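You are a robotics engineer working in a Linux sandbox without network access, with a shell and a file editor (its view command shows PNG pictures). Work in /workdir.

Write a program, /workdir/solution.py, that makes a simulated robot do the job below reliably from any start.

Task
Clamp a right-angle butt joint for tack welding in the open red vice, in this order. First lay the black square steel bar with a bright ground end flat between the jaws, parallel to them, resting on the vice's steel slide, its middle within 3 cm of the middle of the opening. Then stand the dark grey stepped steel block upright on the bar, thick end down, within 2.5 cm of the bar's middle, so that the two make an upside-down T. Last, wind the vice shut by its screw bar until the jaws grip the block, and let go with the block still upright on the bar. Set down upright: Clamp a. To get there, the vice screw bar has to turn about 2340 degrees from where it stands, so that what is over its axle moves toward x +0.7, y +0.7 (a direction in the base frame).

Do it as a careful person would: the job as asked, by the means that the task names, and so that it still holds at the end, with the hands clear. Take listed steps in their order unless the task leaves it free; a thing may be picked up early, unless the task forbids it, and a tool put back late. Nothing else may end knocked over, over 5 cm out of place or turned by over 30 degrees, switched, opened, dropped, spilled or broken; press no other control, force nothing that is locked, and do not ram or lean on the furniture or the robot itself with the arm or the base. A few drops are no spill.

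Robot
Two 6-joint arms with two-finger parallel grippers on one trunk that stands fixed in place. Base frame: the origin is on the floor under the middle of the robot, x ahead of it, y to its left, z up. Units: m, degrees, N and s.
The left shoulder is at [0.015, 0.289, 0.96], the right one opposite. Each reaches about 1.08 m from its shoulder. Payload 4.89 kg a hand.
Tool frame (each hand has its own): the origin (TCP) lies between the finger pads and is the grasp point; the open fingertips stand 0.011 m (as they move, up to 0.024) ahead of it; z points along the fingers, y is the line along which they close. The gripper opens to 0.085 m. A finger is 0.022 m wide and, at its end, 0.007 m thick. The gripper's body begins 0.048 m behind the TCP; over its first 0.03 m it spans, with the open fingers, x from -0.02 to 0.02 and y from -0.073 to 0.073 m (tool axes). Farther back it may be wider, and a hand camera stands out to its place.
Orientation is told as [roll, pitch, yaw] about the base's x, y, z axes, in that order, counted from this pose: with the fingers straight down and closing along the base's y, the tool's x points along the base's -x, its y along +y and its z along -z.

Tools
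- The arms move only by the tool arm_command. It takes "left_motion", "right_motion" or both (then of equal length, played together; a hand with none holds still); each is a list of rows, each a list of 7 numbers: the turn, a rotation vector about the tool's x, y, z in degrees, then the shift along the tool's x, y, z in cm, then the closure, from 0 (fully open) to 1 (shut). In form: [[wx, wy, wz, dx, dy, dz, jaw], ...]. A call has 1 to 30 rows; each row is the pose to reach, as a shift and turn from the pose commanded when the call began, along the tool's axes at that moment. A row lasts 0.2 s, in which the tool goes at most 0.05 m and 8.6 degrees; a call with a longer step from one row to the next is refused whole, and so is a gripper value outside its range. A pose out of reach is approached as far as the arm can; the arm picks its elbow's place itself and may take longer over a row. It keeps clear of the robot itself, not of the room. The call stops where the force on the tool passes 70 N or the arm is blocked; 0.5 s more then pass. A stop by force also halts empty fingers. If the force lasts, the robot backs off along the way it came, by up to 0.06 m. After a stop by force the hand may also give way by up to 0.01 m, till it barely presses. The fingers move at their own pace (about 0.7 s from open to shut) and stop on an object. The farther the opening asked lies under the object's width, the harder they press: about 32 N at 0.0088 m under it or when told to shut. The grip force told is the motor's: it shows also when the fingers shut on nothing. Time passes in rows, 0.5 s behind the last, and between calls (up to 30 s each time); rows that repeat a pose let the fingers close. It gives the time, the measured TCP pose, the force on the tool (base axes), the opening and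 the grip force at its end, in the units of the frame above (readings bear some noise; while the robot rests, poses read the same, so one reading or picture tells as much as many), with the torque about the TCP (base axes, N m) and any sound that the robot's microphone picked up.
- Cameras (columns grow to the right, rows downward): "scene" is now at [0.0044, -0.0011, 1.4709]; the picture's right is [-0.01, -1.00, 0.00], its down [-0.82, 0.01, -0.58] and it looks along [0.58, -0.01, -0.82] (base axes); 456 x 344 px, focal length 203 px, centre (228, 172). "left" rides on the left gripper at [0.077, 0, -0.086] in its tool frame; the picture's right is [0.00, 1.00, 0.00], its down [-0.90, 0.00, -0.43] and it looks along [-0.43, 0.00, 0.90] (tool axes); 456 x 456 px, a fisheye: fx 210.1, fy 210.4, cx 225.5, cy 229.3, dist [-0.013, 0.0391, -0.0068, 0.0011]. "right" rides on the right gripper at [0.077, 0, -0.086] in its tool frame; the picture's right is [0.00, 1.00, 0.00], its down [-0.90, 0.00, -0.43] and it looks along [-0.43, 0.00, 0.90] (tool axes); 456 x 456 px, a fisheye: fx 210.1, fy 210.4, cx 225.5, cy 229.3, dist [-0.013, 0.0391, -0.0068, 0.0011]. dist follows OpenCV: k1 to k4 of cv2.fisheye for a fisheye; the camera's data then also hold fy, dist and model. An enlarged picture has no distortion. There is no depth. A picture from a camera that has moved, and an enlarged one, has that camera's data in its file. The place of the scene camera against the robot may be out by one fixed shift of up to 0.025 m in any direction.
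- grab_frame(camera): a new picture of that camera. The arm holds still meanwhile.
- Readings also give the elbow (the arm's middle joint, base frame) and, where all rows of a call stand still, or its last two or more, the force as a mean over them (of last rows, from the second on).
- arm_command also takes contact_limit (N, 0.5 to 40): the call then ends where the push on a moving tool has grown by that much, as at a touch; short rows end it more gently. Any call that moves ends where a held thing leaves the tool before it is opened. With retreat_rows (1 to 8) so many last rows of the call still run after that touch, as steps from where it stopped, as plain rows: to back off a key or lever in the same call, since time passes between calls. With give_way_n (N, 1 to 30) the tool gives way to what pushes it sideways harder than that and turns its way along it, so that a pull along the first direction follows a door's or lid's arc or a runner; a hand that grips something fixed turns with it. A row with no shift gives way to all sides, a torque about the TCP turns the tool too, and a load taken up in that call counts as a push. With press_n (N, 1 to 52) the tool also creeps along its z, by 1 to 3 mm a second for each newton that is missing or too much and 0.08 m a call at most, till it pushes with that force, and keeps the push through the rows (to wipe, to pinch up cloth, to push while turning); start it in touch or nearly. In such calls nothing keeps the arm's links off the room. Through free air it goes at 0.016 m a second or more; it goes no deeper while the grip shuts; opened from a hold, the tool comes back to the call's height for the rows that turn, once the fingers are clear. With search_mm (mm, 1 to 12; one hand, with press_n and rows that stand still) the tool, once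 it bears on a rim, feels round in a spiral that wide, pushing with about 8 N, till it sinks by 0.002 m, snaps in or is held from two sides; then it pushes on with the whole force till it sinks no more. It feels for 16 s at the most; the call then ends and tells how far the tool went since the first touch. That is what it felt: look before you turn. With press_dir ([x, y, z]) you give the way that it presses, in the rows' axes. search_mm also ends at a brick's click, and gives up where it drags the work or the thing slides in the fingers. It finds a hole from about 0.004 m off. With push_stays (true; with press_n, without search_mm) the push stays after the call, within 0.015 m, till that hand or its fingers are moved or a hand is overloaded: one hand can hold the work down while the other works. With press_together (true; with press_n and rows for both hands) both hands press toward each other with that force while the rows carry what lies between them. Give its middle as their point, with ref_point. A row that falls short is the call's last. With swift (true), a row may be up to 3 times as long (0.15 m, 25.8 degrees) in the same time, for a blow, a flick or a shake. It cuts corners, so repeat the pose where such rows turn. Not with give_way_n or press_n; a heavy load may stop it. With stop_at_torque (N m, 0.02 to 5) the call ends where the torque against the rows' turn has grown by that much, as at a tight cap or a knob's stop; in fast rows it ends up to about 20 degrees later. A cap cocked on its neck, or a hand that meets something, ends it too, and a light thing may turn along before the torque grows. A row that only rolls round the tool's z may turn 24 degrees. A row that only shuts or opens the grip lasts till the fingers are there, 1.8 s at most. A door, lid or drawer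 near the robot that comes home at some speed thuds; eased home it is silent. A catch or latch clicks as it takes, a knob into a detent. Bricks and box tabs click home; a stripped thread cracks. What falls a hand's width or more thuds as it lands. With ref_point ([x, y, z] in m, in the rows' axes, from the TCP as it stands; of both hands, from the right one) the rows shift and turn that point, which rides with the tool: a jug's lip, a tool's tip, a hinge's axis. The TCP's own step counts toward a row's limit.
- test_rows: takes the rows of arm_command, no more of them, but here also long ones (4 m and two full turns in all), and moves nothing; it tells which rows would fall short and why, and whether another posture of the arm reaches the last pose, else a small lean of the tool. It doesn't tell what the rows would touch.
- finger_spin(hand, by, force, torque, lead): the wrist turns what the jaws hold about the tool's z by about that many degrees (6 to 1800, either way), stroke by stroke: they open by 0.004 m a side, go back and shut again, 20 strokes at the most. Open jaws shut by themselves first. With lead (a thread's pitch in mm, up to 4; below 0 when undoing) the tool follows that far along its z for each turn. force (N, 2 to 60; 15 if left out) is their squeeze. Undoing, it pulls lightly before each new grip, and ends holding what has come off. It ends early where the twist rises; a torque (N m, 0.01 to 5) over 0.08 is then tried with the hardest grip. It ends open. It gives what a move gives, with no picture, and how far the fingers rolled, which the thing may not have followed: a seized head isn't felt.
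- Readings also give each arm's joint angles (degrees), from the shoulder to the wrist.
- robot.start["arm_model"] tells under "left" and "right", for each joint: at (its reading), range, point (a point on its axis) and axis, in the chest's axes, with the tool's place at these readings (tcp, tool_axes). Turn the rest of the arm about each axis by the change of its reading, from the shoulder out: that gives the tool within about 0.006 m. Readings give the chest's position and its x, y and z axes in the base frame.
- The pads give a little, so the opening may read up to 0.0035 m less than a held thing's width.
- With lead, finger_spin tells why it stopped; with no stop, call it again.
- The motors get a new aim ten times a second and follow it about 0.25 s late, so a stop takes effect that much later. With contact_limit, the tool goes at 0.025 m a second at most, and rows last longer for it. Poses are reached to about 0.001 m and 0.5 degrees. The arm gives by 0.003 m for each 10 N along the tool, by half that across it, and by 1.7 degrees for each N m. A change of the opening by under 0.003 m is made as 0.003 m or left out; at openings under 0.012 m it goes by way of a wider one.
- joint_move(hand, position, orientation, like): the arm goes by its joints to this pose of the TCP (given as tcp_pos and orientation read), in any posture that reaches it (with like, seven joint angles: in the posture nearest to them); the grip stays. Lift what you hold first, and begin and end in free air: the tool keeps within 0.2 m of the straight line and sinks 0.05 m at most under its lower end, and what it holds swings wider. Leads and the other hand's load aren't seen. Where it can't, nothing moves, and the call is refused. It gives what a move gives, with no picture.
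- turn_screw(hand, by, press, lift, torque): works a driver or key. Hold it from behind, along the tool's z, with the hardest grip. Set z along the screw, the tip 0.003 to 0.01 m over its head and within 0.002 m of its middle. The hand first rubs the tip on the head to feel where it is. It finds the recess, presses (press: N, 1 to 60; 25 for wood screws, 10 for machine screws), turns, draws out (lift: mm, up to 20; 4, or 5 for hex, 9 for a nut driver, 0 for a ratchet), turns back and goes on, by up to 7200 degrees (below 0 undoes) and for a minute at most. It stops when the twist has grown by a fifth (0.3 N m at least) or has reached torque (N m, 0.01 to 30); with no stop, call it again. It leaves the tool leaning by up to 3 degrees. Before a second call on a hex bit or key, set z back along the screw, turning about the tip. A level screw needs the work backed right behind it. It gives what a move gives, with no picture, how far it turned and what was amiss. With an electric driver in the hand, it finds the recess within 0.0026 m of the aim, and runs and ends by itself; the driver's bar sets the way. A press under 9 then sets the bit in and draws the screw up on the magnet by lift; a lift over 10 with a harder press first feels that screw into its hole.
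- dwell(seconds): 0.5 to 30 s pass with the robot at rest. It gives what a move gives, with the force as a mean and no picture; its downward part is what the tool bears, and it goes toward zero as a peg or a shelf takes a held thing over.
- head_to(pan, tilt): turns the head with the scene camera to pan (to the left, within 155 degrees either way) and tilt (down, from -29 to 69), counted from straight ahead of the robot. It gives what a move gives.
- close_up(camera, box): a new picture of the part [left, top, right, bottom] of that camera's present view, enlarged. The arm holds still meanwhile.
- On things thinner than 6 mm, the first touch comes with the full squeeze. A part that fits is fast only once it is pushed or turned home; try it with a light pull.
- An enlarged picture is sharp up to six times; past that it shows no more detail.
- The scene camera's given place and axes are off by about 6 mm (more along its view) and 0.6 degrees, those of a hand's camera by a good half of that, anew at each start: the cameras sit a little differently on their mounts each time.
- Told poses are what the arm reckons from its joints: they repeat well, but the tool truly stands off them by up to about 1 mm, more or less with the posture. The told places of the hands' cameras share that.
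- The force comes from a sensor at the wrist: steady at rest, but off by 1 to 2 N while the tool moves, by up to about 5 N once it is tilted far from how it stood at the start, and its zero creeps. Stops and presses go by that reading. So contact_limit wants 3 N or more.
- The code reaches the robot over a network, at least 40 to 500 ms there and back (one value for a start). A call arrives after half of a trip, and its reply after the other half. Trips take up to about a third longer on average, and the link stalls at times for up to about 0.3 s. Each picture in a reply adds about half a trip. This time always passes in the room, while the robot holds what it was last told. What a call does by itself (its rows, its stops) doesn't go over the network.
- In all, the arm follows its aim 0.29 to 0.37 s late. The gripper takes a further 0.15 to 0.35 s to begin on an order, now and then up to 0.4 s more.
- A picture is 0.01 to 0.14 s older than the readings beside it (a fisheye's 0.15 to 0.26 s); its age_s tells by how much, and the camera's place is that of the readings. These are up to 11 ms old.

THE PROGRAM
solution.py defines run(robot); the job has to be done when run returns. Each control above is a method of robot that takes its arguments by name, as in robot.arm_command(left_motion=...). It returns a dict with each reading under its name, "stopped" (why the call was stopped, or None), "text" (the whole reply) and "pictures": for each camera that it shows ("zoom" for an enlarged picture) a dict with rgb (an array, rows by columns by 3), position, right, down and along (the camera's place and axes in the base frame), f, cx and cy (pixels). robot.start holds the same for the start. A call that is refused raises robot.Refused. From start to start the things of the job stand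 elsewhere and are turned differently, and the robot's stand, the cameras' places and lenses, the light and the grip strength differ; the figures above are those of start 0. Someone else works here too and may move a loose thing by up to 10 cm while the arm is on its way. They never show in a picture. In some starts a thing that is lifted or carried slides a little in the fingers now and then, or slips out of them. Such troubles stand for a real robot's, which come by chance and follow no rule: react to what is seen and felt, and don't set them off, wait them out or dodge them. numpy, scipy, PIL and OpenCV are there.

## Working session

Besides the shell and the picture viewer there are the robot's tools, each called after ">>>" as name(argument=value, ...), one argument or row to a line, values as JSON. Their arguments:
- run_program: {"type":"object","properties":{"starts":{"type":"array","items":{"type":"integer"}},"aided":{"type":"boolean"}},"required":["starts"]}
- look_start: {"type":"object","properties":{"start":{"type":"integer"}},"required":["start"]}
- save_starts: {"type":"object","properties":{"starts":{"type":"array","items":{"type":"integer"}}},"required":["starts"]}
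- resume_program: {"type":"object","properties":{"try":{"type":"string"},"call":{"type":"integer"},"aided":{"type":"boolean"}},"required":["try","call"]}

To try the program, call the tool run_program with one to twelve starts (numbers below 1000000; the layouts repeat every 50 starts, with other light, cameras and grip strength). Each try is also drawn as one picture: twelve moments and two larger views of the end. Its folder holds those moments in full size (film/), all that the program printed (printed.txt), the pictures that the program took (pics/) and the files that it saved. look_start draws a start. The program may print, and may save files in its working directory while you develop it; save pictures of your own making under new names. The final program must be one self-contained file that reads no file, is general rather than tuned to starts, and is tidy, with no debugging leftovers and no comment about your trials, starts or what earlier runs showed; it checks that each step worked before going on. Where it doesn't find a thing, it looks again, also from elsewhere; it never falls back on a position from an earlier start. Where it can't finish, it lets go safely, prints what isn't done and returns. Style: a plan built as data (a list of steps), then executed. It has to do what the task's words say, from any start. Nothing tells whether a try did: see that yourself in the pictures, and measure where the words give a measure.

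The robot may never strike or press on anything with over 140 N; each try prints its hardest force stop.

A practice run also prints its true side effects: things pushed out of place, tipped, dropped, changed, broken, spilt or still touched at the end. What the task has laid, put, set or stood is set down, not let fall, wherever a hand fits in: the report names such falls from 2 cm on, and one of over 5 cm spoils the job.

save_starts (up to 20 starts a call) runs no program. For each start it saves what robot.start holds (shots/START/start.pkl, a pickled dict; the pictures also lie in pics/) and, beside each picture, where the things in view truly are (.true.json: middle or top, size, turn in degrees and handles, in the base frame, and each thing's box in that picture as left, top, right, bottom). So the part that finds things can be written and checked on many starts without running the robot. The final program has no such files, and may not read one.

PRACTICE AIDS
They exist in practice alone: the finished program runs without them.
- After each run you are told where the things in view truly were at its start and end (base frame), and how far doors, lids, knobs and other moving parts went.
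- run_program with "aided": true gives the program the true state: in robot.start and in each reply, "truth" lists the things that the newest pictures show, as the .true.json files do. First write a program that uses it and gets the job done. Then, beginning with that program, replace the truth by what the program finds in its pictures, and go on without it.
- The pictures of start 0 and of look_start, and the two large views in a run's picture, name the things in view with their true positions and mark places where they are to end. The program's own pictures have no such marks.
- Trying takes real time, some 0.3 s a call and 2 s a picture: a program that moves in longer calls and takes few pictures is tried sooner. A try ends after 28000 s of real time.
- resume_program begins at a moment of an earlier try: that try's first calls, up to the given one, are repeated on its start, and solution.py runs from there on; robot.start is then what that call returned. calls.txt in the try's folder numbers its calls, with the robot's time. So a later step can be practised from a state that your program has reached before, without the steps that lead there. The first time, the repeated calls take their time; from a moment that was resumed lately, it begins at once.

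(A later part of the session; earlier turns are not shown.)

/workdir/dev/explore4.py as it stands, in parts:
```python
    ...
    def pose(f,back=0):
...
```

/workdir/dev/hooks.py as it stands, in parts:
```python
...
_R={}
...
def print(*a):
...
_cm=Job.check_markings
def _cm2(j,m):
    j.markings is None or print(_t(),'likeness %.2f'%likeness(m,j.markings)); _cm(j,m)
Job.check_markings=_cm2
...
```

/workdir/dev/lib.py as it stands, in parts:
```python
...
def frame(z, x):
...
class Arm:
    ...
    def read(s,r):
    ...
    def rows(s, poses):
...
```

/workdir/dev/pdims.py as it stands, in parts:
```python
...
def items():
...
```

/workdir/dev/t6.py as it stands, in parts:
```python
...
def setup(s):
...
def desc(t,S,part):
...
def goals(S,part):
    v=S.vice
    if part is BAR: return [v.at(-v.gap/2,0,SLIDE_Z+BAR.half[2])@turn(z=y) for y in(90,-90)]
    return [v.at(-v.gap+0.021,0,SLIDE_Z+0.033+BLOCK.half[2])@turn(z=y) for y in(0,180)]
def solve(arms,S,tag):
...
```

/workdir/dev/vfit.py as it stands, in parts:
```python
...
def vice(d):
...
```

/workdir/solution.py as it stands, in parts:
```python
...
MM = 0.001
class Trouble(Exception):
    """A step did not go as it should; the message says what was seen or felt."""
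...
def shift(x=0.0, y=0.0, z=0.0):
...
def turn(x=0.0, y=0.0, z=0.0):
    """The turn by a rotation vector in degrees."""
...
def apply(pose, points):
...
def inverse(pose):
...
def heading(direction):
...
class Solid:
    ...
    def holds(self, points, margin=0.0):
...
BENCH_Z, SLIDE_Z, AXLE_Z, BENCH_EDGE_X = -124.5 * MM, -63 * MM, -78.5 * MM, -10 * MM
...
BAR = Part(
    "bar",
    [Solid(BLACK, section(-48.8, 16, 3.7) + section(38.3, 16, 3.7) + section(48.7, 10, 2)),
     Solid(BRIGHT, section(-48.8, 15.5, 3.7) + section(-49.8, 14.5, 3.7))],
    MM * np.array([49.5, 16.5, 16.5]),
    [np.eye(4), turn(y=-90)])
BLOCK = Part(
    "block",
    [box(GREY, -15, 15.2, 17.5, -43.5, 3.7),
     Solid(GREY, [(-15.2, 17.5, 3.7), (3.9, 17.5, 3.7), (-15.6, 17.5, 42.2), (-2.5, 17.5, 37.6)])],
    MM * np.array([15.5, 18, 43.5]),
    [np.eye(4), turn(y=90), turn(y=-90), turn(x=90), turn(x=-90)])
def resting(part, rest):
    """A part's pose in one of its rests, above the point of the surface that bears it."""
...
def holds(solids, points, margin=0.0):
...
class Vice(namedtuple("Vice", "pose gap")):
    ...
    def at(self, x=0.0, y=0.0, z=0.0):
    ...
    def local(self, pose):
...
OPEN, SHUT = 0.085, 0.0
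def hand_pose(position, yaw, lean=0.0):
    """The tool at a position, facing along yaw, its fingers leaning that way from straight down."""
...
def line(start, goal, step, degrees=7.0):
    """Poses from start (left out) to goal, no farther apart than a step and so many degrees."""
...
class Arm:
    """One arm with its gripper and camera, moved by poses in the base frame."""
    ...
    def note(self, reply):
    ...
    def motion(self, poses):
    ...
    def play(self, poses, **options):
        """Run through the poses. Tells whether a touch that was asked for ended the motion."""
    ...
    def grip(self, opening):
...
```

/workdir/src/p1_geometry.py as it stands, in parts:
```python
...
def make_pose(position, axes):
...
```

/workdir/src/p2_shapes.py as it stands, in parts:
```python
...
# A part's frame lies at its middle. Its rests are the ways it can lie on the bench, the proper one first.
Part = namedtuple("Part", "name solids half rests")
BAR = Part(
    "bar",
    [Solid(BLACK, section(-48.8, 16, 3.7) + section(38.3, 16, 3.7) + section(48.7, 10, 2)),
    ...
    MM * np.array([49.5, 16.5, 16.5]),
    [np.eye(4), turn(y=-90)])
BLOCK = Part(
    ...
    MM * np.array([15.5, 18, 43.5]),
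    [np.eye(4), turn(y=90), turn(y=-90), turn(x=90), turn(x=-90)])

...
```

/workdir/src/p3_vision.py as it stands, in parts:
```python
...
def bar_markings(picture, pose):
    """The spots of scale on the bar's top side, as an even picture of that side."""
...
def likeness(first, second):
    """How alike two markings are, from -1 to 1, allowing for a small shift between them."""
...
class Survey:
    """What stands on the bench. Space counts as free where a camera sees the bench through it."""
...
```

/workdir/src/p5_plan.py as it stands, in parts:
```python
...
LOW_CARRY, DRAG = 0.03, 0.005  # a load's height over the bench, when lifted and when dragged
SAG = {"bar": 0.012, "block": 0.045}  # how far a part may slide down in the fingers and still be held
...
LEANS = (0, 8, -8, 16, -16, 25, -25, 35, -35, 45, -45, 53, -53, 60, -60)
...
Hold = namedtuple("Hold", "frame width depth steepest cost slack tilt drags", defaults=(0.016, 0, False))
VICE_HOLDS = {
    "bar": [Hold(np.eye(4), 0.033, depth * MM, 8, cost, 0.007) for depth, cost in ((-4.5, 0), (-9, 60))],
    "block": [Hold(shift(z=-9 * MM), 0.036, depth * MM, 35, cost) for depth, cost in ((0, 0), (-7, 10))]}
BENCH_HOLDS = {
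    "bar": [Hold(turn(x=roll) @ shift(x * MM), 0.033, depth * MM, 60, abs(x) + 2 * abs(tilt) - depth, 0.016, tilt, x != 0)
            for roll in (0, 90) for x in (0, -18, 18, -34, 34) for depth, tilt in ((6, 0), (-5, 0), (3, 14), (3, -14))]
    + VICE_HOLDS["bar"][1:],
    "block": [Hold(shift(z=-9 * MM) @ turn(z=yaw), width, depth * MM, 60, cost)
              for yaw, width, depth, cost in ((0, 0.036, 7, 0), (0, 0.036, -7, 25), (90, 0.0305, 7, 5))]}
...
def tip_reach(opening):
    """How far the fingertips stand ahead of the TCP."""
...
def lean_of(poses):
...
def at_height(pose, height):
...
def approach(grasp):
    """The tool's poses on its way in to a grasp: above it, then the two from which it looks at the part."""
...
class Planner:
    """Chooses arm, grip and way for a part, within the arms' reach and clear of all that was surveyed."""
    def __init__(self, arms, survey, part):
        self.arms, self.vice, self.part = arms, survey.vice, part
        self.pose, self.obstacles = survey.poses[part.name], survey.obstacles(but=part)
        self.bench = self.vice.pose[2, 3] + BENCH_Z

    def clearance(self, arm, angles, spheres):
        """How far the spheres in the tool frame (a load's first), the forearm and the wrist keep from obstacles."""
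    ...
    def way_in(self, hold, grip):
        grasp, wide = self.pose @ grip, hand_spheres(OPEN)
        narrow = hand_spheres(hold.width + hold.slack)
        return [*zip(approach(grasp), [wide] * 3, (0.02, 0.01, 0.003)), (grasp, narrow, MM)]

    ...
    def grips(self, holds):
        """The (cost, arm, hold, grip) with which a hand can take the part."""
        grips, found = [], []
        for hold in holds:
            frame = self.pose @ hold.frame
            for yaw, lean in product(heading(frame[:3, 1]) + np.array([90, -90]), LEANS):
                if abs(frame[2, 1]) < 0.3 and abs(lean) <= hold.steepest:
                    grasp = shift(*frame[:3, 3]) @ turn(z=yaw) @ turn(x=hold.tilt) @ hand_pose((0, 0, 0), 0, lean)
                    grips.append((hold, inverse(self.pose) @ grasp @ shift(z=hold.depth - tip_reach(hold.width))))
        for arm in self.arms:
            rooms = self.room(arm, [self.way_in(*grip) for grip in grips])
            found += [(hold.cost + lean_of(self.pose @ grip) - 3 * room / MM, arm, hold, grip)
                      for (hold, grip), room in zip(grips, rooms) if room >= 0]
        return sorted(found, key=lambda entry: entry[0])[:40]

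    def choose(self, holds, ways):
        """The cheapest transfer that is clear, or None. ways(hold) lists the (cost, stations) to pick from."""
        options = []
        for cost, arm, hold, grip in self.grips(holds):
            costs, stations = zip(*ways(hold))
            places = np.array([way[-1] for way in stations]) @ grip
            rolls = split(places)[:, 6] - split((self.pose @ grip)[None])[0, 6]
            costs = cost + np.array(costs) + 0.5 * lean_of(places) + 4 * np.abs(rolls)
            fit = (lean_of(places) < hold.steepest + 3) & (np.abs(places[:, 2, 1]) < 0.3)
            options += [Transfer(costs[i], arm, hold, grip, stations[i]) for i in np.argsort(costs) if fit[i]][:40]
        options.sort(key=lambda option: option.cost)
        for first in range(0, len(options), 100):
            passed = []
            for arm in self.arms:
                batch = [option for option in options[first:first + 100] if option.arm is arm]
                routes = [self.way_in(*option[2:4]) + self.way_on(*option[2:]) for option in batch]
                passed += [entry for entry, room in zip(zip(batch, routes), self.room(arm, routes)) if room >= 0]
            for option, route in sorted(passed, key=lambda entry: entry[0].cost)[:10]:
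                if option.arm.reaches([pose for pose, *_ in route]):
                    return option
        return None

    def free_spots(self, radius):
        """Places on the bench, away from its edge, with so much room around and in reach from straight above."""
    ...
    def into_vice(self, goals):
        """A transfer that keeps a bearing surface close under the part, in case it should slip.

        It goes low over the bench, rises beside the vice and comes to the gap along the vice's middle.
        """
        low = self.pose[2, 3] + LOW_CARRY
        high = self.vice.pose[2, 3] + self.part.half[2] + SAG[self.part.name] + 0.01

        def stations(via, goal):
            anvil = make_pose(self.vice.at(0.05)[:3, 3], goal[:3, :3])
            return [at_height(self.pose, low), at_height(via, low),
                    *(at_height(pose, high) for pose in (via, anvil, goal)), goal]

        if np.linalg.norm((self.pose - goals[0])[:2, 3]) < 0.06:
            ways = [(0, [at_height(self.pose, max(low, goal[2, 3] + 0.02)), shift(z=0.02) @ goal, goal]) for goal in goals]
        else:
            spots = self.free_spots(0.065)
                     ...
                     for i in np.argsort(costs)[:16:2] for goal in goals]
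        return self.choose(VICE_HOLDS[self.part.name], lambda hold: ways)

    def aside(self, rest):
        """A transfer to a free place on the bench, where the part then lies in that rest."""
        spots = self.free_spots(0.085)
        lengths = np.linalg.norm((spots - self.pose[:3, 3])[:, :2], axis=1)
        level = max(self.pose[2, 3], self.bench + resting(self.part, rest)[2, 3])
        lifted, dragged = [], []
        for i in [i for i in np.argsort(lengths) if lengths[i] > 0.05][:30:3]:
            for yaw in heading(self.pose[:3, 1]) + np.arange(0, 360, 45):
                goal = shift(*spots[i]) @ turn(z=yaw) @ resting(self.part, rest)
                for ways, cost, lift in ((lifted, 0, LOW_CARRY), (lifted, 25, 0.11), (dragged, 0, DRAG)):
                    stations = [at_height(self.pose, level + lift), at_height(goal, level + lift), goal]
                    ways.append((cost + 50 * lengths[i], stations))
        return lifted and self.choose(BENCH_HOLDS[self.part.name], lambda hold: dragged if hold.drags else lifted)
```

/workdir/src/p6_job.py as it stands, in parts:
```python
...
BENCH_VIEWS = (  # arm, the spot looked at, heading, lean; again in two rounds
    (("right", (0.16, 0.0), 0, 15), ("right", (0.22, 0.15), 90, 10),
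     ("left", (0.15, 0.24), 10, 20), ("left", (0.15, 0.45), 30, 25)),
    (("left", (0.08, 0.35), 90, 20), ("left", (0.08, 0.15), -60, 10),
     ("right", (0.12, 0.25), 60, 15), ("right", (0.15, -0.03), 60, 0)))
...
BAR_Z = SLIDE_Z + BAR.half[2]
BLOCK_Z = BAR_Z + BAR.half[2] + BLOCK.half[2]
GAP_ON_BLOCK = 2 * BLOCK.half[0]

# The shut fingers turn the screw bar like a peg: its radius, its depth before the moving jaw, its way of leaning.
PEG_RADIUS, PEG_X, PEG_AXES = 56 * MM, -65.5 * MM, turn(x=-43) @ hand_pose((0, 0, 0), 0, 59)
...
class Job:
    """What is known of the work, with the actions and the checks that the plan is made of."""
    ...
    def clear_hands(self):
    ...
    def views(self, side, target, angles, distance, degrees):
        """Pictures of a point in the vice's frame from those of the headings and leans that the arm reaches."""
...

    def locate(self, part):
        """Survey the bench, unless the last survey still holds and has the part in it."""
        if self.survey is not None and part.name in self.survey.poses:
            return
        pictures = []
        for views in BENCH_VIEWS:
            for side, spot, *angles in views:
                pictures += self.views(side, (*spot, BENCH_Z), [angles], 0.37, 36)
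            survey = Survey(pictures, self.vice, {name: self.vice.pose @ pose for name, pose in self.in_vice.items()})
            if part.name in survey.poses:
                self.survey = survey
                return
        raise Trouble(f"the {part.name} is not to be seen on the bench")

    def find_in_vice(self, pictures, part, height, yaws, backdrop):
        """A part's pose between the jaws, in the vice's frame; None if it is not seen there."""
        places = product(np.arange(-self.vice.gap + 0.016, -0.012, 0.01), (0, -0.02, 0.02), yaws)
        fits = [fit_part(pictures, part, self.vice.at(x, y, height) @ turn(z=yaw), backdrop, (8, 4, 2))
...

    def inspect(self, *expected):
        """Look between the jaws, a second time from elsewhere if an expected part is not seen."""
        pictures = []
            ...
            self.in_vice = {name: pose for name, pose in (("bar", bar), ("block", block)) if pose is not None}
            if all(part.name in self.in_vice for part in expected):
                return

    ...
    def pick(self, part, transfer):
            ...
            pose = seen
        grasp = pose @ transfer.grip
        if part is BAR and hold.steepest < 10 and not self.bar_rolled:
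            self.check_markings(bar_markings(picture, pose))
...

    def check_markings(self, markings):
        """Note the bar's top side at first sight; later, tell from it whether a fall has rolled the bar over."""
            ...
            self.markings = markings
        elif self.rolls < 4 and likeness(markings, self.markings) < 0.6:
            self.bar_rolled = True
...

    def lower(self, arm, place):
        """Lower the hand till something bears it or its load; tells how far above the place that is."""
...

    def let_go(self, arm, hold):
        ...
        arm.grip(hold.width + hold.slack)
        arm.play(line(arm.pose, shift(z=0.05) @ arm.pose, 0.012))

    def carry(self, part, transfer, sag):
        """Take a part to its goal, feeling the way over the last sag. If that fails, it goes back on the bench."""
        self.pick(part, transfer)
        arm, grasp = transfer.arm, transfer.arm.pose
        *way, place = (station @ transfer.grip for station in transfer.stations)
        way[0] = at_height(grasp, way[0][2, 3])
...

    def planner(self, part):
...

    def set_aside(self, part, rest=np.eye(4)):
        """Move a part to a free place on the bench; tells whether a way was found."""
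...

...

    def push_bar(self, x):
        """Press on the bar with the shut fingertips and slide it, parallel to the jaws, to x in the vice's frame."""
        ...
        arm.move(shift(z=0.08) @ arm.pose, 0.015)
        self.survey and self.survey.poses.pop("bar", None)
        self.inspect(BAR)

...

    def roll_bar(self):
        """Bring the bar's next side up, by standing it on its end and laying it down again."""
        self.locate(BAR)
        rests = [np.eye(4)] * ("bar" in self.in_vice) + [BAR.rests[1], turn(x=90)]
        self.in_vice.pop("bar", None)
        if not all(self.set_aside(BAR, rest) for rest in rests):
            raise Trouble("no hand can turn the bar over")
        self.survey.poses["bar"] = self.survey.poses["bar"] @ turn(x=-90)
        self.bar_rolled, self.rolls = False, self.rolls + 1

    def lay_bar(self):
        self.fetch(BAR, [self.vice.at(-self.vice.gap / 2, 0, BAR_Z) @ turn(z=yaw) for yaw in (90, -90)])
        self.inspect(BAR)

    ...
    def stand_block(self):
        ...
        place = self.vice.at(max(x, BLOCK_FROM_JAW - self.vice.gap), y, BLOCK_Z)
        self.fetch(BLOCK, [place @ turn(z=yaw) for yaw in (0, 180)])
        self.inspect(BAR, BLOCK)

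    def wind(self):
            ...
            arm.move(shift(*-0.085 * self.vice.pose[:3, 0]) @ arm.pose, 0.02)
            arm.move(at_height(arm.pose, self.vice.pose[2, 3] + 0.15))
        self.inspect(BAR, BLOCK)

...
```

```bash
cd /workdir; python - <<'E'
def sub(p,*pairs):
    s=open(p).read()
    for a,b in pairs:
        assert s.count(a)==1,(p,a,s.count(a)); s=s.replace(a,b)
    open(p,'w').write(s)
sub('src/p5_plan.py',
("[Hold(np.eye(4), 0.033, depth * MM, 8, cost, 0.007) for depth, cost in ((-4.5, 0), (-9, 60))]","[Hold(np.eye(4), 0.033, -4.5 * MM, 8, 0, 0.007)]"),
("""(3, 14), (3, -14))]
    + VICE_HOLDS["bar"][1:],""","""(3, 14), (3, -14))]
    + [VICE_HOLDS["bar"][0]._replace(steepest=60, cost=20)],"""),
("""            for yaw, lean in product(heading(frame[:3, 1]) + np.array([90, -90]), LEANS):
                if abs(frame[2, 1]) < 0.3 and abs(lean) <= hold.steepest:
                    grasp = shift(*frame[:3, 3]) @ turn(z=yaw) @ turn(x=hold.tilt) @ hand_pose((0, 0, 0), 0, lean)
                    grips.append((hold, inverse(self.pose) @ grasp @ shift(z=hold.depth - tip_reach(hold.width))))
""","""            for closing, lean in product((frame[:3, 1], -frame[:3, 1]), LEANS):
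                slope = np.degrees(np.arcsin(np.clip(closing[2], -1, 1)))
                if abs(slope) < 50 and abs(lean) <= hold.steepest:
                    across = shift(*frame[:3, 3]) @ turn(z=heading(closing) - 90) @ turn(x=slope + hold.tilt)
                    grasp = across @ hand_pose((0, 0, 0), 0, lean) @ shift(z=hold.depth - tip_reach(hold.width))
                    grips.append((hold, inverse(self.pose) @ grasp))
"""),
("return sorted(found, key=lambda entry: entry[0])[:40]","return sorted(found, key=lambda entry: entry[0])"),
("""            fit = (lean_of(places) < hold.steepest + 3) & (np.abs(places[:, 2, 1]) < 0.3)
""","""            fit = lean_of(places) < hold.steepest + 3
"""),
("""        options.sort(key=lambda option: option.cost)
""","""        options = sorted(options[:1600], key=lambda option: option.cost)
"""),
("""        return [*zip(approach(grasp), [wide] * 3, (0.02, 0.01, 0.003)), (grasp, narrow, MM)]""",
"""        return [*zip(approach(grasp), [wide] * 3, (0.02, 0.01, 0.003)), (grasp, narrow, -5 * MM if self.in_gap else MM)]"""),
("""        self.bench = self.vice.pose[2, 3] + BENCH_Z
""","""        self.bench = self.vice.pose[2, 3] + BENCH_Z
        self.in_gap = self.vice.local(self.pose)[0, 3] < BENCH_EDGE_X
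"""),
("if np.linalg.norm((self.pose - goals[0])[:2, 3]) < 0.06:","if self.in_gap:"),
)
s=open('src/p6_job.py').read()
a=s.index("    def roll_bar"); b=s.index("    def lay_bar")
s=s[:a]+'''    def roll_bar(self):
        """Bring the bar's next side up, by setting it down on an edge, past its tipping point."""
        self.bar_rolled, self.rolls = False, self.rolls + 1
        self.locate(BAR)
        if self.in_vice.pop("bar", None) is not None:
            self.set_aside(BAR)
        if not self.set_aside(BAR, turn(x=57)):
            raise Trouble("no hand can turn the bar over")
        self.survey = None

'''+s[b:]
open('src/p6_job.py','w').write(s)
sub('src/p6_job.py',
("arm.play(line(arm.pose, shift(z=0.05) @ arm.pose, 0.012))","arm.play(line(arm.pose, arm.pose @ shift(z=-0.05), 0.012))"),
("self.rolls < 4 and","self.rolls < 7 and"),
("if part is BAR and hold.steepest < 10 and not self.bar_rolled:","if part is BAR and hold.steepest < 10:"),
)
E
cat >> dev/hooks.py <<'E'
E
cat > dev/inject.py <<'E'


# ======== dev: drop the part on purpose at a random place of its way, to test the recovery
_rng=None; _arm={'left':0}
def _tr(name):
    return [t for t in _R['r'].last.get('truth') or [] if t['name']==name]
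_carry=Job.carry
def _c(j,part,t,sag):
    global _rng
    if _rng is None: _rng=np.random.default_rng(int(abs(_R['r'].start['left_tcp_pos'][0])*1e4)+SEED); _R['drops']=dict(DROPS)
    _R['inj']=None
    if t.hold.steepest<40 and _R['drops'][part.name]>0 and len(t.stations)>4:
        _R['inj']=(part,_rng.uniform(*RANGE[part.name]),t.hold)
    try: _carry(j,part,t,sag)
    except Trouble:
        if _R.pop('dropped',None):
            j.clear_hands()
            for side in ('left','right'): j.views(side,(0.03,0,-0.05),((90,0),(90,28),(0,0),(0,30),(-90,28)),0.22,34)
            V=inverse(_R['cal'][0])
            for x in _R['shots'][-1][3] or []:
                if x['name'] in ('ground steel billet','spare clamp jaw'): print('  landed',x['name'][:5],(apply(V,[x['centre']])[0]*1e3).round(),x['yaw'],x['tilt'],'c%d'%_R['r'].n)
        raise
    finally: _R['inj']=None
Job.carry=_c
_play2=Arm.play
def _pl2(A,poses,**k):
    if _R.get('inj') and A.holds() and not k:
        part,x0,hold=_R['inj']; L=inverse(_R['cal'][0])@np.array(poses)
        hit=np.flatnonzero((L[:,0,3]<x0)&(L[:,2,3]>0.04)&((np.abs(L[:,1,3])<0.02)|(x0>0.05)))
        if len(hit) and len(poses)<=30:
            i=hit[0]; m=A.motion(poses[:i+3]); rows=m[A.side+'_motion']
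            for r in rows[max(i-1,0):]: r[6]=1-(hold.width+0.012)/OPEN
            A.note(A.robot.arm_command(**m)); _R['inj']=None; _R['drops'][part.name]-=1; _R['dropped']=1
            A.opening=hold.width+0.012; A.grip(A.opening); A.opening=SHUT; A.grip(SHUT)
            raise Trouble('injected drop of the %s at x %.0f'%(part.name,x0*1e3))
    return _play2(A,poses,**k)
Arm.play=_pl2
E
cat > dev/build.sh <<'E'
#!/bin/bash
cd /workdir && cat src/p*.py > solution.py && if [ "$1" = dev ]; then cat dev/hooks.py >> solution.py; fi
if [ -n "$2" ]; then echo "$2" >> solution.py; cat dev/inject.py >> solution.py; fi
python -m py_compile solution.py && rm -rf __pycache__ && wc -l solution.py
E
cd dev; cat > t12.py <<'E'
from t6 import *
for s in map(int,sys.argv[1:]):
    arms,S=setup(s); t0=time.time(); B,K=S.poses['bar'],S.poses['block']; v=S.vice
    def show(tag,t,part): print(s,tag,t and desc(t,S,part),t and 'placelean %.0f'%lean_of(t.stations[-1]@t.grip),'%.0fs'%(time.time()-t0),flush=True)
    show('roll',Planner(arms,S,BAR).aside(turn(x=57)),BAR)
    S.poses['bar']=at_height(B,v.pose[2,3]+BENCH_Z)@resting(BAR,BAR.rests[1]); show('standing',Planner(arms,S,BAR).aside(np.eye(4)),BAR)
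    S.poses['bar']=v.at(-v.gap/2,0,BAR_Z)@turn(z=90); show('gap',Planner(arms,S,BAR).into_vice(goals(S,BAR)),BAR); show('gap out',Planner(arms,S,BAR).aside(np.eye(4)),BAR)
    for r in (1,2,3):
        S.poses['block']=at_height(K,v.pose[2,3]+BENCH_Z)@resting(BLOCK,BLOCK.rests[r]); show('block%d'%r,Planner(arms,S,BLOCK).aside(np.eye(4)),BLOCK)
E
(OMP_NUM_THREADS=1 python t12.py 15 20 > a.txt 2>&1 &  OMP_NUM_THREADS=1 python t12.py 38 3 > b.txt 2>&1; wait); cat a.txt b.txt
```

```text
15 roll r h90 lean0 hold(0,33,-5,t0) via(90,300) hi-30 goal(90,300) c6 placelean 57 25s
15 standing l h90 lean35 hold(0,33,6,t0) via(210,210) hi-63 goal(210,210) c26 placelean 55 46s
15 gap r h-90 lean0 hold(0,33,-5,t0) via(-36,0) hi-20 goal(-36,0) c-11 placelean 0 48s
15 gap out None None 104s
15 block1 None None 105s
15 block2 l h-164 lean35 hold(0,36,7,t0) via(90,360) hi-30 goal(90,360) c39 placelean 55 108s
15 block3 l h-74 lean35 hold(0,30,7,t0) via(90,360) hi-30 goal(90,360) c37 placelean 55 111s
20 roll r h90 lean0 hold(0,33,-5,t0) via(180,150) hi-30 goal(180,150) c3 placelean 57 23s
20 standing r h90 lean35 hold(0,33,6,t0) via(240,60) hi-63 goal(240,60) c29 placelean 55 60s
20 gap l h-90 lean0 hold(0,33,-5,t0) via(-36,0) hi-20 goal(-36,0) c-11 placelean 0 62s
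20 gap out None None 135s
20 block1 l h37 lean35 hold(0,36,7,t0) via(90,210) hi-30 goal(90,210) c40 placelean 55 139s
20 block2 None None 140s
20 block3 l h127 lean35 hold(0,30,7,t0) via(90,210) hi-30 goal(90,210) c48 placelean 55 143s
38 roll r h90 lean0 hold(-34,33,-5,t0) via(210,0) hi-5 goal(210,0) c58 placelean 57 16s
38 standing r h-90 lean53 hold(34,33,-5,t0) via(210,0) hi-38 goal(210,0) c78 placelean 37 48s
38 gap l h-90 lean0 hold(0,33,-5,t0) via(-36,0) hi-20 goal(-36,0) c-11 placelean 0 49s
38 gap out None None 106s
38 block1 None None 108s
38 block2 None None 110s
38 block3 r h155 lean35 hold(0,30,7,t0) via(150,180) hi-30 goal(150,180) c62 placelean 55 112s
3 roll r h90 lean0 hold(0,33,-5,t0) via(210,150) hi-30 goal(210,150) c6 placelean 57 22s
3 standing r h90 lean35 hold(0,33,6,t0) via(240,90) hi-63 goal(240,90) c30 placelean 55 54s
3 gap l h90 lean0 hold(0,33,-5,t0) via(-36,0) hi-20 goal(-36,0) c-11 placelean 0 55s
3 gap out None None 120s
3 block1 None None 123s
3 block2 l h97 lean45 hold(0,36,7,t0) via(90,210) hi-30 goal(90,210) c35 placelean 45 128s
3 block3 r h7 lean35 hold(0,30,7,t0) via(90,210) hi-30 goal(90,210) c62 placelean 55 133s
```

```bash
cd /workdir; cat > dev/ed.py <<'E'
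def sub(p,*pairs):
    p='/workdir/'+p; s=open(p).read()
    for a,b in pairs:
        assert s.count(a)==1,(p,a,s.count(a)); s=s.replace(a,b)
    open(p,'w').write(s)
def cut(p,a,b,new):
    p='/workdir/'+p; s=open(p).read(); i=s.index(a); j=s.index(b,i+1) if b else len(s)
    open(p,'w').write(s[:i]+new+s[j:])
E
cd dev; python - <<'E'
from ed import *
cut('src/p5_plan.py','    def aside(self, rest):',None,'''    def aside(self, rest):
        """A transfer to a free place on the bench, where the part is set down in that rest.

        A part that is to lie on its side is best laid with its top toward the robot, ready to be stood up.
        """
        spots = self.free_spots(0.085)
        lengths = np.linalg.norm((spots - self.pose[:3, 3])[:, :2], axis=1)
        goals = [shift(*spots[i]) @ turn(z=heading(self.pose[:3, 1]) + yaw) @ resting(self.part, rest)
                 for i in [i for i in np.argsort(lengths) if lengths[i] > 0.05][:30:3] for yaw in range(0, 360, 45)]
        level = max(self.pose[2, 3], self.bench + resting(self.part, rest)[2, 3])
        exit_ = [make_pose(self.vice.at(0.05)[:3, 3], self.pose[:3, :3])] * self.in_gap

        def ways(height):
            return [(50 * np.linalg.norm((goal - self.pose)[:2, 3]) + 40 * goal[0, 2],
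                     [*(at_height(pose, height) for pose in (self.pose, *exit_, goal)), goal]) for goal in goals]

        holds = BENCH_HOLDS[self.part.name]
        attempts = [([hold for hold in holds if not hold.drags], height) for height in (level + LOW_CARRY, self.high)]
        if rest[2, :3] @ self.pose[2, :3] > 0.99:
            attempts.insert(1, ([hold for hold in holds if hold.drags], level + DRAG))
        for holds, height in attempts[-1:] if self.in_gap else attempts:
            transfer = goals and self.choose(holds, ways(height))
            if transfer:
                return transfer
        return None
''')
sub('src/p5_plan.py',
("        self.in_gap = self.vice.local(self.pose)[0, 3] < BENCH_EDGE_X\n","""        self.high = max(self.vice.pose[2, 3] + part.half[2] + SAG[part.name] + 0.01, self.pose[2, 3] + LOW_CARRY)
        self.in_gap = bool(self.vice.local(self.pose)[0, 3] < BENCH_EDGE_X)
"""),
("        high = self.vice.pose[2, 3] + self.part.half[2] + SAG[self.part.name] + 0.01\n",""),
("at_height(pose, high) for pose in (via, anvil, goal)","at_height(pose, self.high) for pose in (via, anvil, goal)"),
("self.choose(VICE_HOLDS[self.part.name], lambda hold: ways)","self.choose(VICE_HOLDS[self.part.name], ways)"),
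("""or None. ways(hold) lists the (cost, stations) to pick from.\"\"\"
        options = []
        for cost, arm, hold, grip in self.grips(holds):
            costs, stations = zip(*ways(hold))
""","""or None. The ways are the (cost, stations) to pick from.\"\"\"
        options, (way_costs, stations) = [], zip(*ways)
        for cost, arm, hold, grip in self.grips(holds):
"""),
("cost + np.array(costs) + 0.5","cost + np.array(way_costs) + 0.5"),
)
cut('src/p6_job.py','    def roll_bar','    def lay_bar','''    def roll_bar(self):
        """Bring the bar's next side up, by setting it down on an edge, past its tipping point."""
        self.bar_rolled, self.rolls = False, self.rolls + 1
        self.locate(BAR)
        if not self.set_aside(BAR, ON_EDGE) and self.set_aside(BAR, PROPER):
            self.set_aside(BAR, ON_EDGE)
        self.survey = None

''')
cut('src/p6_job.py','    def set_aside','    def push_bar','''    def set_aside(self, part, rest):
        """Move a part to a free place on the bench; tells whether a way was found."""
        transfer = self.planner(part).aside(rest)
        if transfer:
            self.carry(part, transfer, 0.045)
        return transfer is not None

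    def make_way(self, part):
        """Set a part aside properly, else as it lies, else move its neighbour; tells whether any of that was done."""
        up = self.survey.poses[part.name][2, :3]
        lying = max(part.rests, key=lambda rest: rest[2, :3] @ up)
        moves = [(part, PROPER)] + [(part, lying)] * (lying is not PROPER)
        moves += [(BLOCK, PROPER)] * (part is BAR and "block" in self.survey.poses)
        return any(self.set_aside(*move) for move in moves)

    def fetch(self, part, goals):
        """Bring a part into the vice, by way of other places on the bench where no grip serves for that."""
        if self.wound_tight:
            raise Trouble(f"the vice is shut, but the {part.name} is not seen in its place")
        self.set_down.discard(part.name)
        self.locate(part)
        for _ in range(4):
            transfer = self.planner(part).into_vice(goals)
            if transfer:
                self.carry(part, transfer, SAG[part.name])
                self.set_down.add(part.name)
                return
            if not self.make_way(part):
                break
        raise Trouble(f"no hand gets at the {part.name}")

''')
cut('src/p6_job.py','    def locate','    def find_in_vice','''    def locate(self, part):
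        """Survey the bench, unless the last survey still holds and has the part in it."""
        known = {name: self.vice.pose @ pose for name, pose in self.in_vice.items()}
        if self.survey is not None and part.name in self.survey.poses | known:
            self.survey.poses |= known
            return
        pictures = []
        for views in BENCH_VIEWS:
            for side, spot, *angles in views:
                pictures += self.views(side, (*spot, BENCH_Z), [angles], 0.37, 36)
            survey = Survey(pictures, self.vice, known)
            if part.name in survey.poses:
                self.survey = survey
                return
        raise Trouble(f"the {part.name} is not to be seen on the bench")

''')
cut('src/p6_job.py','    def check_markings','    def lower','''    def check_markings(self, markings, bound_for_vice):
        """Note the bar's top side at first sight; later, tell from it whether a fall has rolled the bar over."""
        if self.markings is None:
            self.markings = markings
        elif bound_for_vice and self.rolls < MOST_ROLLS and likeness(markings, self.markings) < 0.6:
            self.bar_rolled = True
            raise Trouble("the bar lies with another side up than before")

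''')
sub('src/p6_job.py',
("""        if part is BAR and hold.steepest < 10:
            self.check_markings(bar_markings(picture, pose))""","""        if part is BAR:
            self.check_markings(bar_markings(picture, pose), hold is VICE_HOLDS["bar"][0])"""),
("""        self.survey and self.survey.poses.pop("bar", None)
        self.inspect(BAR)""","""        self.inspect("bar")"""),
("""for yaw in (90, -90)])
        self.inspect(BAR)""","""for yaw in (90, -90)])
        self.inspect()"""),
("""for yaw in (0, 180)])
        self.inspect(BAR, BLOCK)""","""for yaw in (0, 180)])
        self.inspect()"""),
("""+ 0.15))
        self.inspect(BAR, BLOCK)""","""+ 0.15))
        self.inspect()"""),
("""        self.inspect("bar")""","""        self.inspect()"""),
("    def inspect(self, *expected):","    def inspect(self):"),
("if an expected part is not seen","if a part that was set down there is not seen"),
("if all(part.name in self.in_vice for part in expected):","if self.set_down <= set(self.in_vice):"),
("""        arm, grasp = transfer.arm, transfer.arm.pose
""","""        self.in_vice.pop(part.name, None)
        arm, grasp = transfer.arm, transfer.arm.pose
"""),
("GAP_ON_BLOCK = 2 * BLOCK.half[0]\n","GAP_ON_BLOCK = 2 * BLOCK.half[0]\nON_EDGE, MOST_ROLLS = turn(x=57), 7\n"),
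)
sub('src/p2_shapes.py',
('''Part = namedtuple("Part", "name solids half rests")
''','''Part = namedtuple("Part", "name solids half rests")
PROPER = np.eye(4)
'''),("[np.eye(4), turn(y=-90)])","[PROPER, turn(y=-90)])"),("[np.eye(4), turn(y=90), turn(y=-90)","[PROPER, turn(y=90), turn(y=-90)"))
sub('dev/hooks.py',("def _cm2(j,m):","def _cm2(j,m,b):"),("_cm(j,m)","_cm(j,m,b)"))
sub('dev/t12.py',("        S.poses['block']=at_height(K,v.pose[2,3]+BENCH_Z)@resting(BLOCK,BLOCK.rests[r]); show('block%d'%r,Planner(arms,S,BLOCK).aside(np.eye(4)),BLOCK)",
"""        S.poses['block']=at_height(K,v.pose[2,3]+BENCH_Z)@resting(BLOCK,BLOCK.rests[r]); t=Planner(arms,S,BLOCK).aside(np.eye(4)); show('block%d'%r,t,BLOCK)
        if not t:
            t=Planner(arms,S,BLOCK).aside(BLOCK.rests[r]); show(' turn',t,BLOCK)
            if t: S.poses['block']=t.stations[-1]; show(' then',Planner(arms,S,BLOCK).aside(np.eye(4)),BLOCK)"""))
E
(OMP_NUM_THREADS=1 python t12.py 15 20 > a.txt 2>&1 &  OMP_NUM_THREADS=1 python t12.py 38 3 > b.txt 2>&1; wait); cat a.txt b.txt
```

```text
15 roll l h90 lean0 hold(0,33,-5,t0) via(90,360) hi-30 goal(90,360) c-19 placelean 57 11s
15 standing l h90 lean35 hold(0,33,6,t0) via(210,210) hi-63 goal(210,210) c26 placelean 55 21s
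15 gap r h-90 lean0 hold(0,33,-5,t0) via(-36,0) hi-20 goal(-36,0) c-11 placelean 0 22s
15 gap out r h-90 lean0 hold(0,33,-5,t0) via(50,0) hi0 goal(90,180) c0 placelean 0 32s
15 block1 None None 34s
15  turn l h16 lean0 hold(0,36,7,t0) via(90,360) hi-30 goal(90,360) c-59 placelean 0 38s
15  then l h-119 lean35 hold(0,36,7,t0) via(90,300) hi-30 goal(90,300) c33 placelean 55 41s
15 block2 l h-164 lean35 hold(0,36,7,t0) via(90,360) hi-30 goal(90,360) c39 placelean 55 45s
15 block3 l h-74 lean35 hold(0,30,7,t0) via(90,360) hi-30 goal(90,360) c37 placelean 55 50s
20 roll r h90 lean0 hold(0,33,-5,t0) via(210,150) hi-30 goal(210,150) c-16 placelean 57 10s
20 standing r h90 lean35 hold(0,33,6,t0) via(240,60) hi-63 goal(240,60) c29 placelean 55 21s
20 gap l h-90 lean0 hold(0,33,-5,t0) via(-36,0) hi-20 goal(-36,0) c-11 placelean 0 24s
20 gap out l h-90 lean0 hold(0,33,-5,t0) via(50,0) hi0 goal(90,180) c0 placelean 0 35s
20 block1 l h37 lean35 hold(0,36,7,t0) via(90,210) hi-30 goal(90,210) c40 placelean 55 40s
20 block2 None None 42s
20  turn l h37 lean0 hold(0,36,7,t0) via(90,210) hi-30 goal(90,210) c-52 placelean 0 47s
20  then l h-98 lean35 hold(0,36,7,t0) via(150,210) hi-30 goal(150,210) c36 placelean 55 53s
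20 block3 l h127 lean35 hold(0,30,7,t0) via(90,210) hi-30 goal(90,210) c48 placelean 55 56s
38 roll None None 11s
38 standing r h90 lean45 hold(0,33,-5,t0) via(210,0) hi-63 goal(210,0) c82 placelean 45 22s
38 gap l h-90 lean0 hold(0,33,-5,t0) via(-36,0) hi-20 goal(-36,0) c-11 placelean 0 23s
38 gap out r h90 lean0 hold(0,33,-5,t0) via(50,0) hi0 goal(210,0) c1 placelean 0 31s
38 block1 None None 34s
38  turn r h65 lean8 hold(0,36,7,t0) via(150,180) hi-30 goal(150,180) c-48 placelean 8 38s
38  then r h-160 lean35 hold(0,36,-7,t0) via(210,180) hi-30 goal(210,180) c81 placelean 55 41s
38 block2 None None 45s
38  turn r h65 lean0 hold(0,36,7,t0) via(150,180) hi-30 goal(150,180) c-71 placelean 0 51s
38  then l h-115 lean35 hold(0,36,-7,t0) via(90,240) hi-30 goal(90,240) c67 placelean 55 55s
38 block3 r h155 lean35 hold(0,30,7,t0) via(150,180) hi-30 goal(150,180) c62 placelean 55 58s
3 roll r h90 lean0 hold(0,33,-5,t0) via(210,150) hi-30 goal(210,150) c-17 placelean 57 7s
3 standing r h90 lean35 hold(0,33,6,t0) via(240,90) hi-63 goal(240,90) c30 placelean 55 18s
3 gap l h90 lean0 hold(0,33,-5,t0) via(-36,0) hi-20 goal(-36,0) c-11 placelean 0 20s
3 gap out r h90 lean0 hold(0,33,-5,t0) via(50,0) hi0 goal(210,-0) c1 placelean 0 30s
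3 block1 None None 34s
3  turn l h-83 lean0 hold(0,36,7,t0) via(90,210) hi-30 goal(90,210) c-70 placelean 0 40s
3  then None None 44s
3 block2 l h97 lean45 hold(0,36,7,t0) via(90,210) hi-30 goal(90,210) c35 placelean 45 48s
3 block3 r h7 lean35 hold(0,30,7,t0) via(90,210) hi-30 goal(90,210) c62 placelean 55 52s
```

```bash
cd /workdir; dev/build.sh dev "SEED=1; DROPS={'bar':1,'block':1}; RANGE={'bar':(-0.034,0.085),'block':(-0.01,0.085)}"
```

```text
1338 solution.py
```

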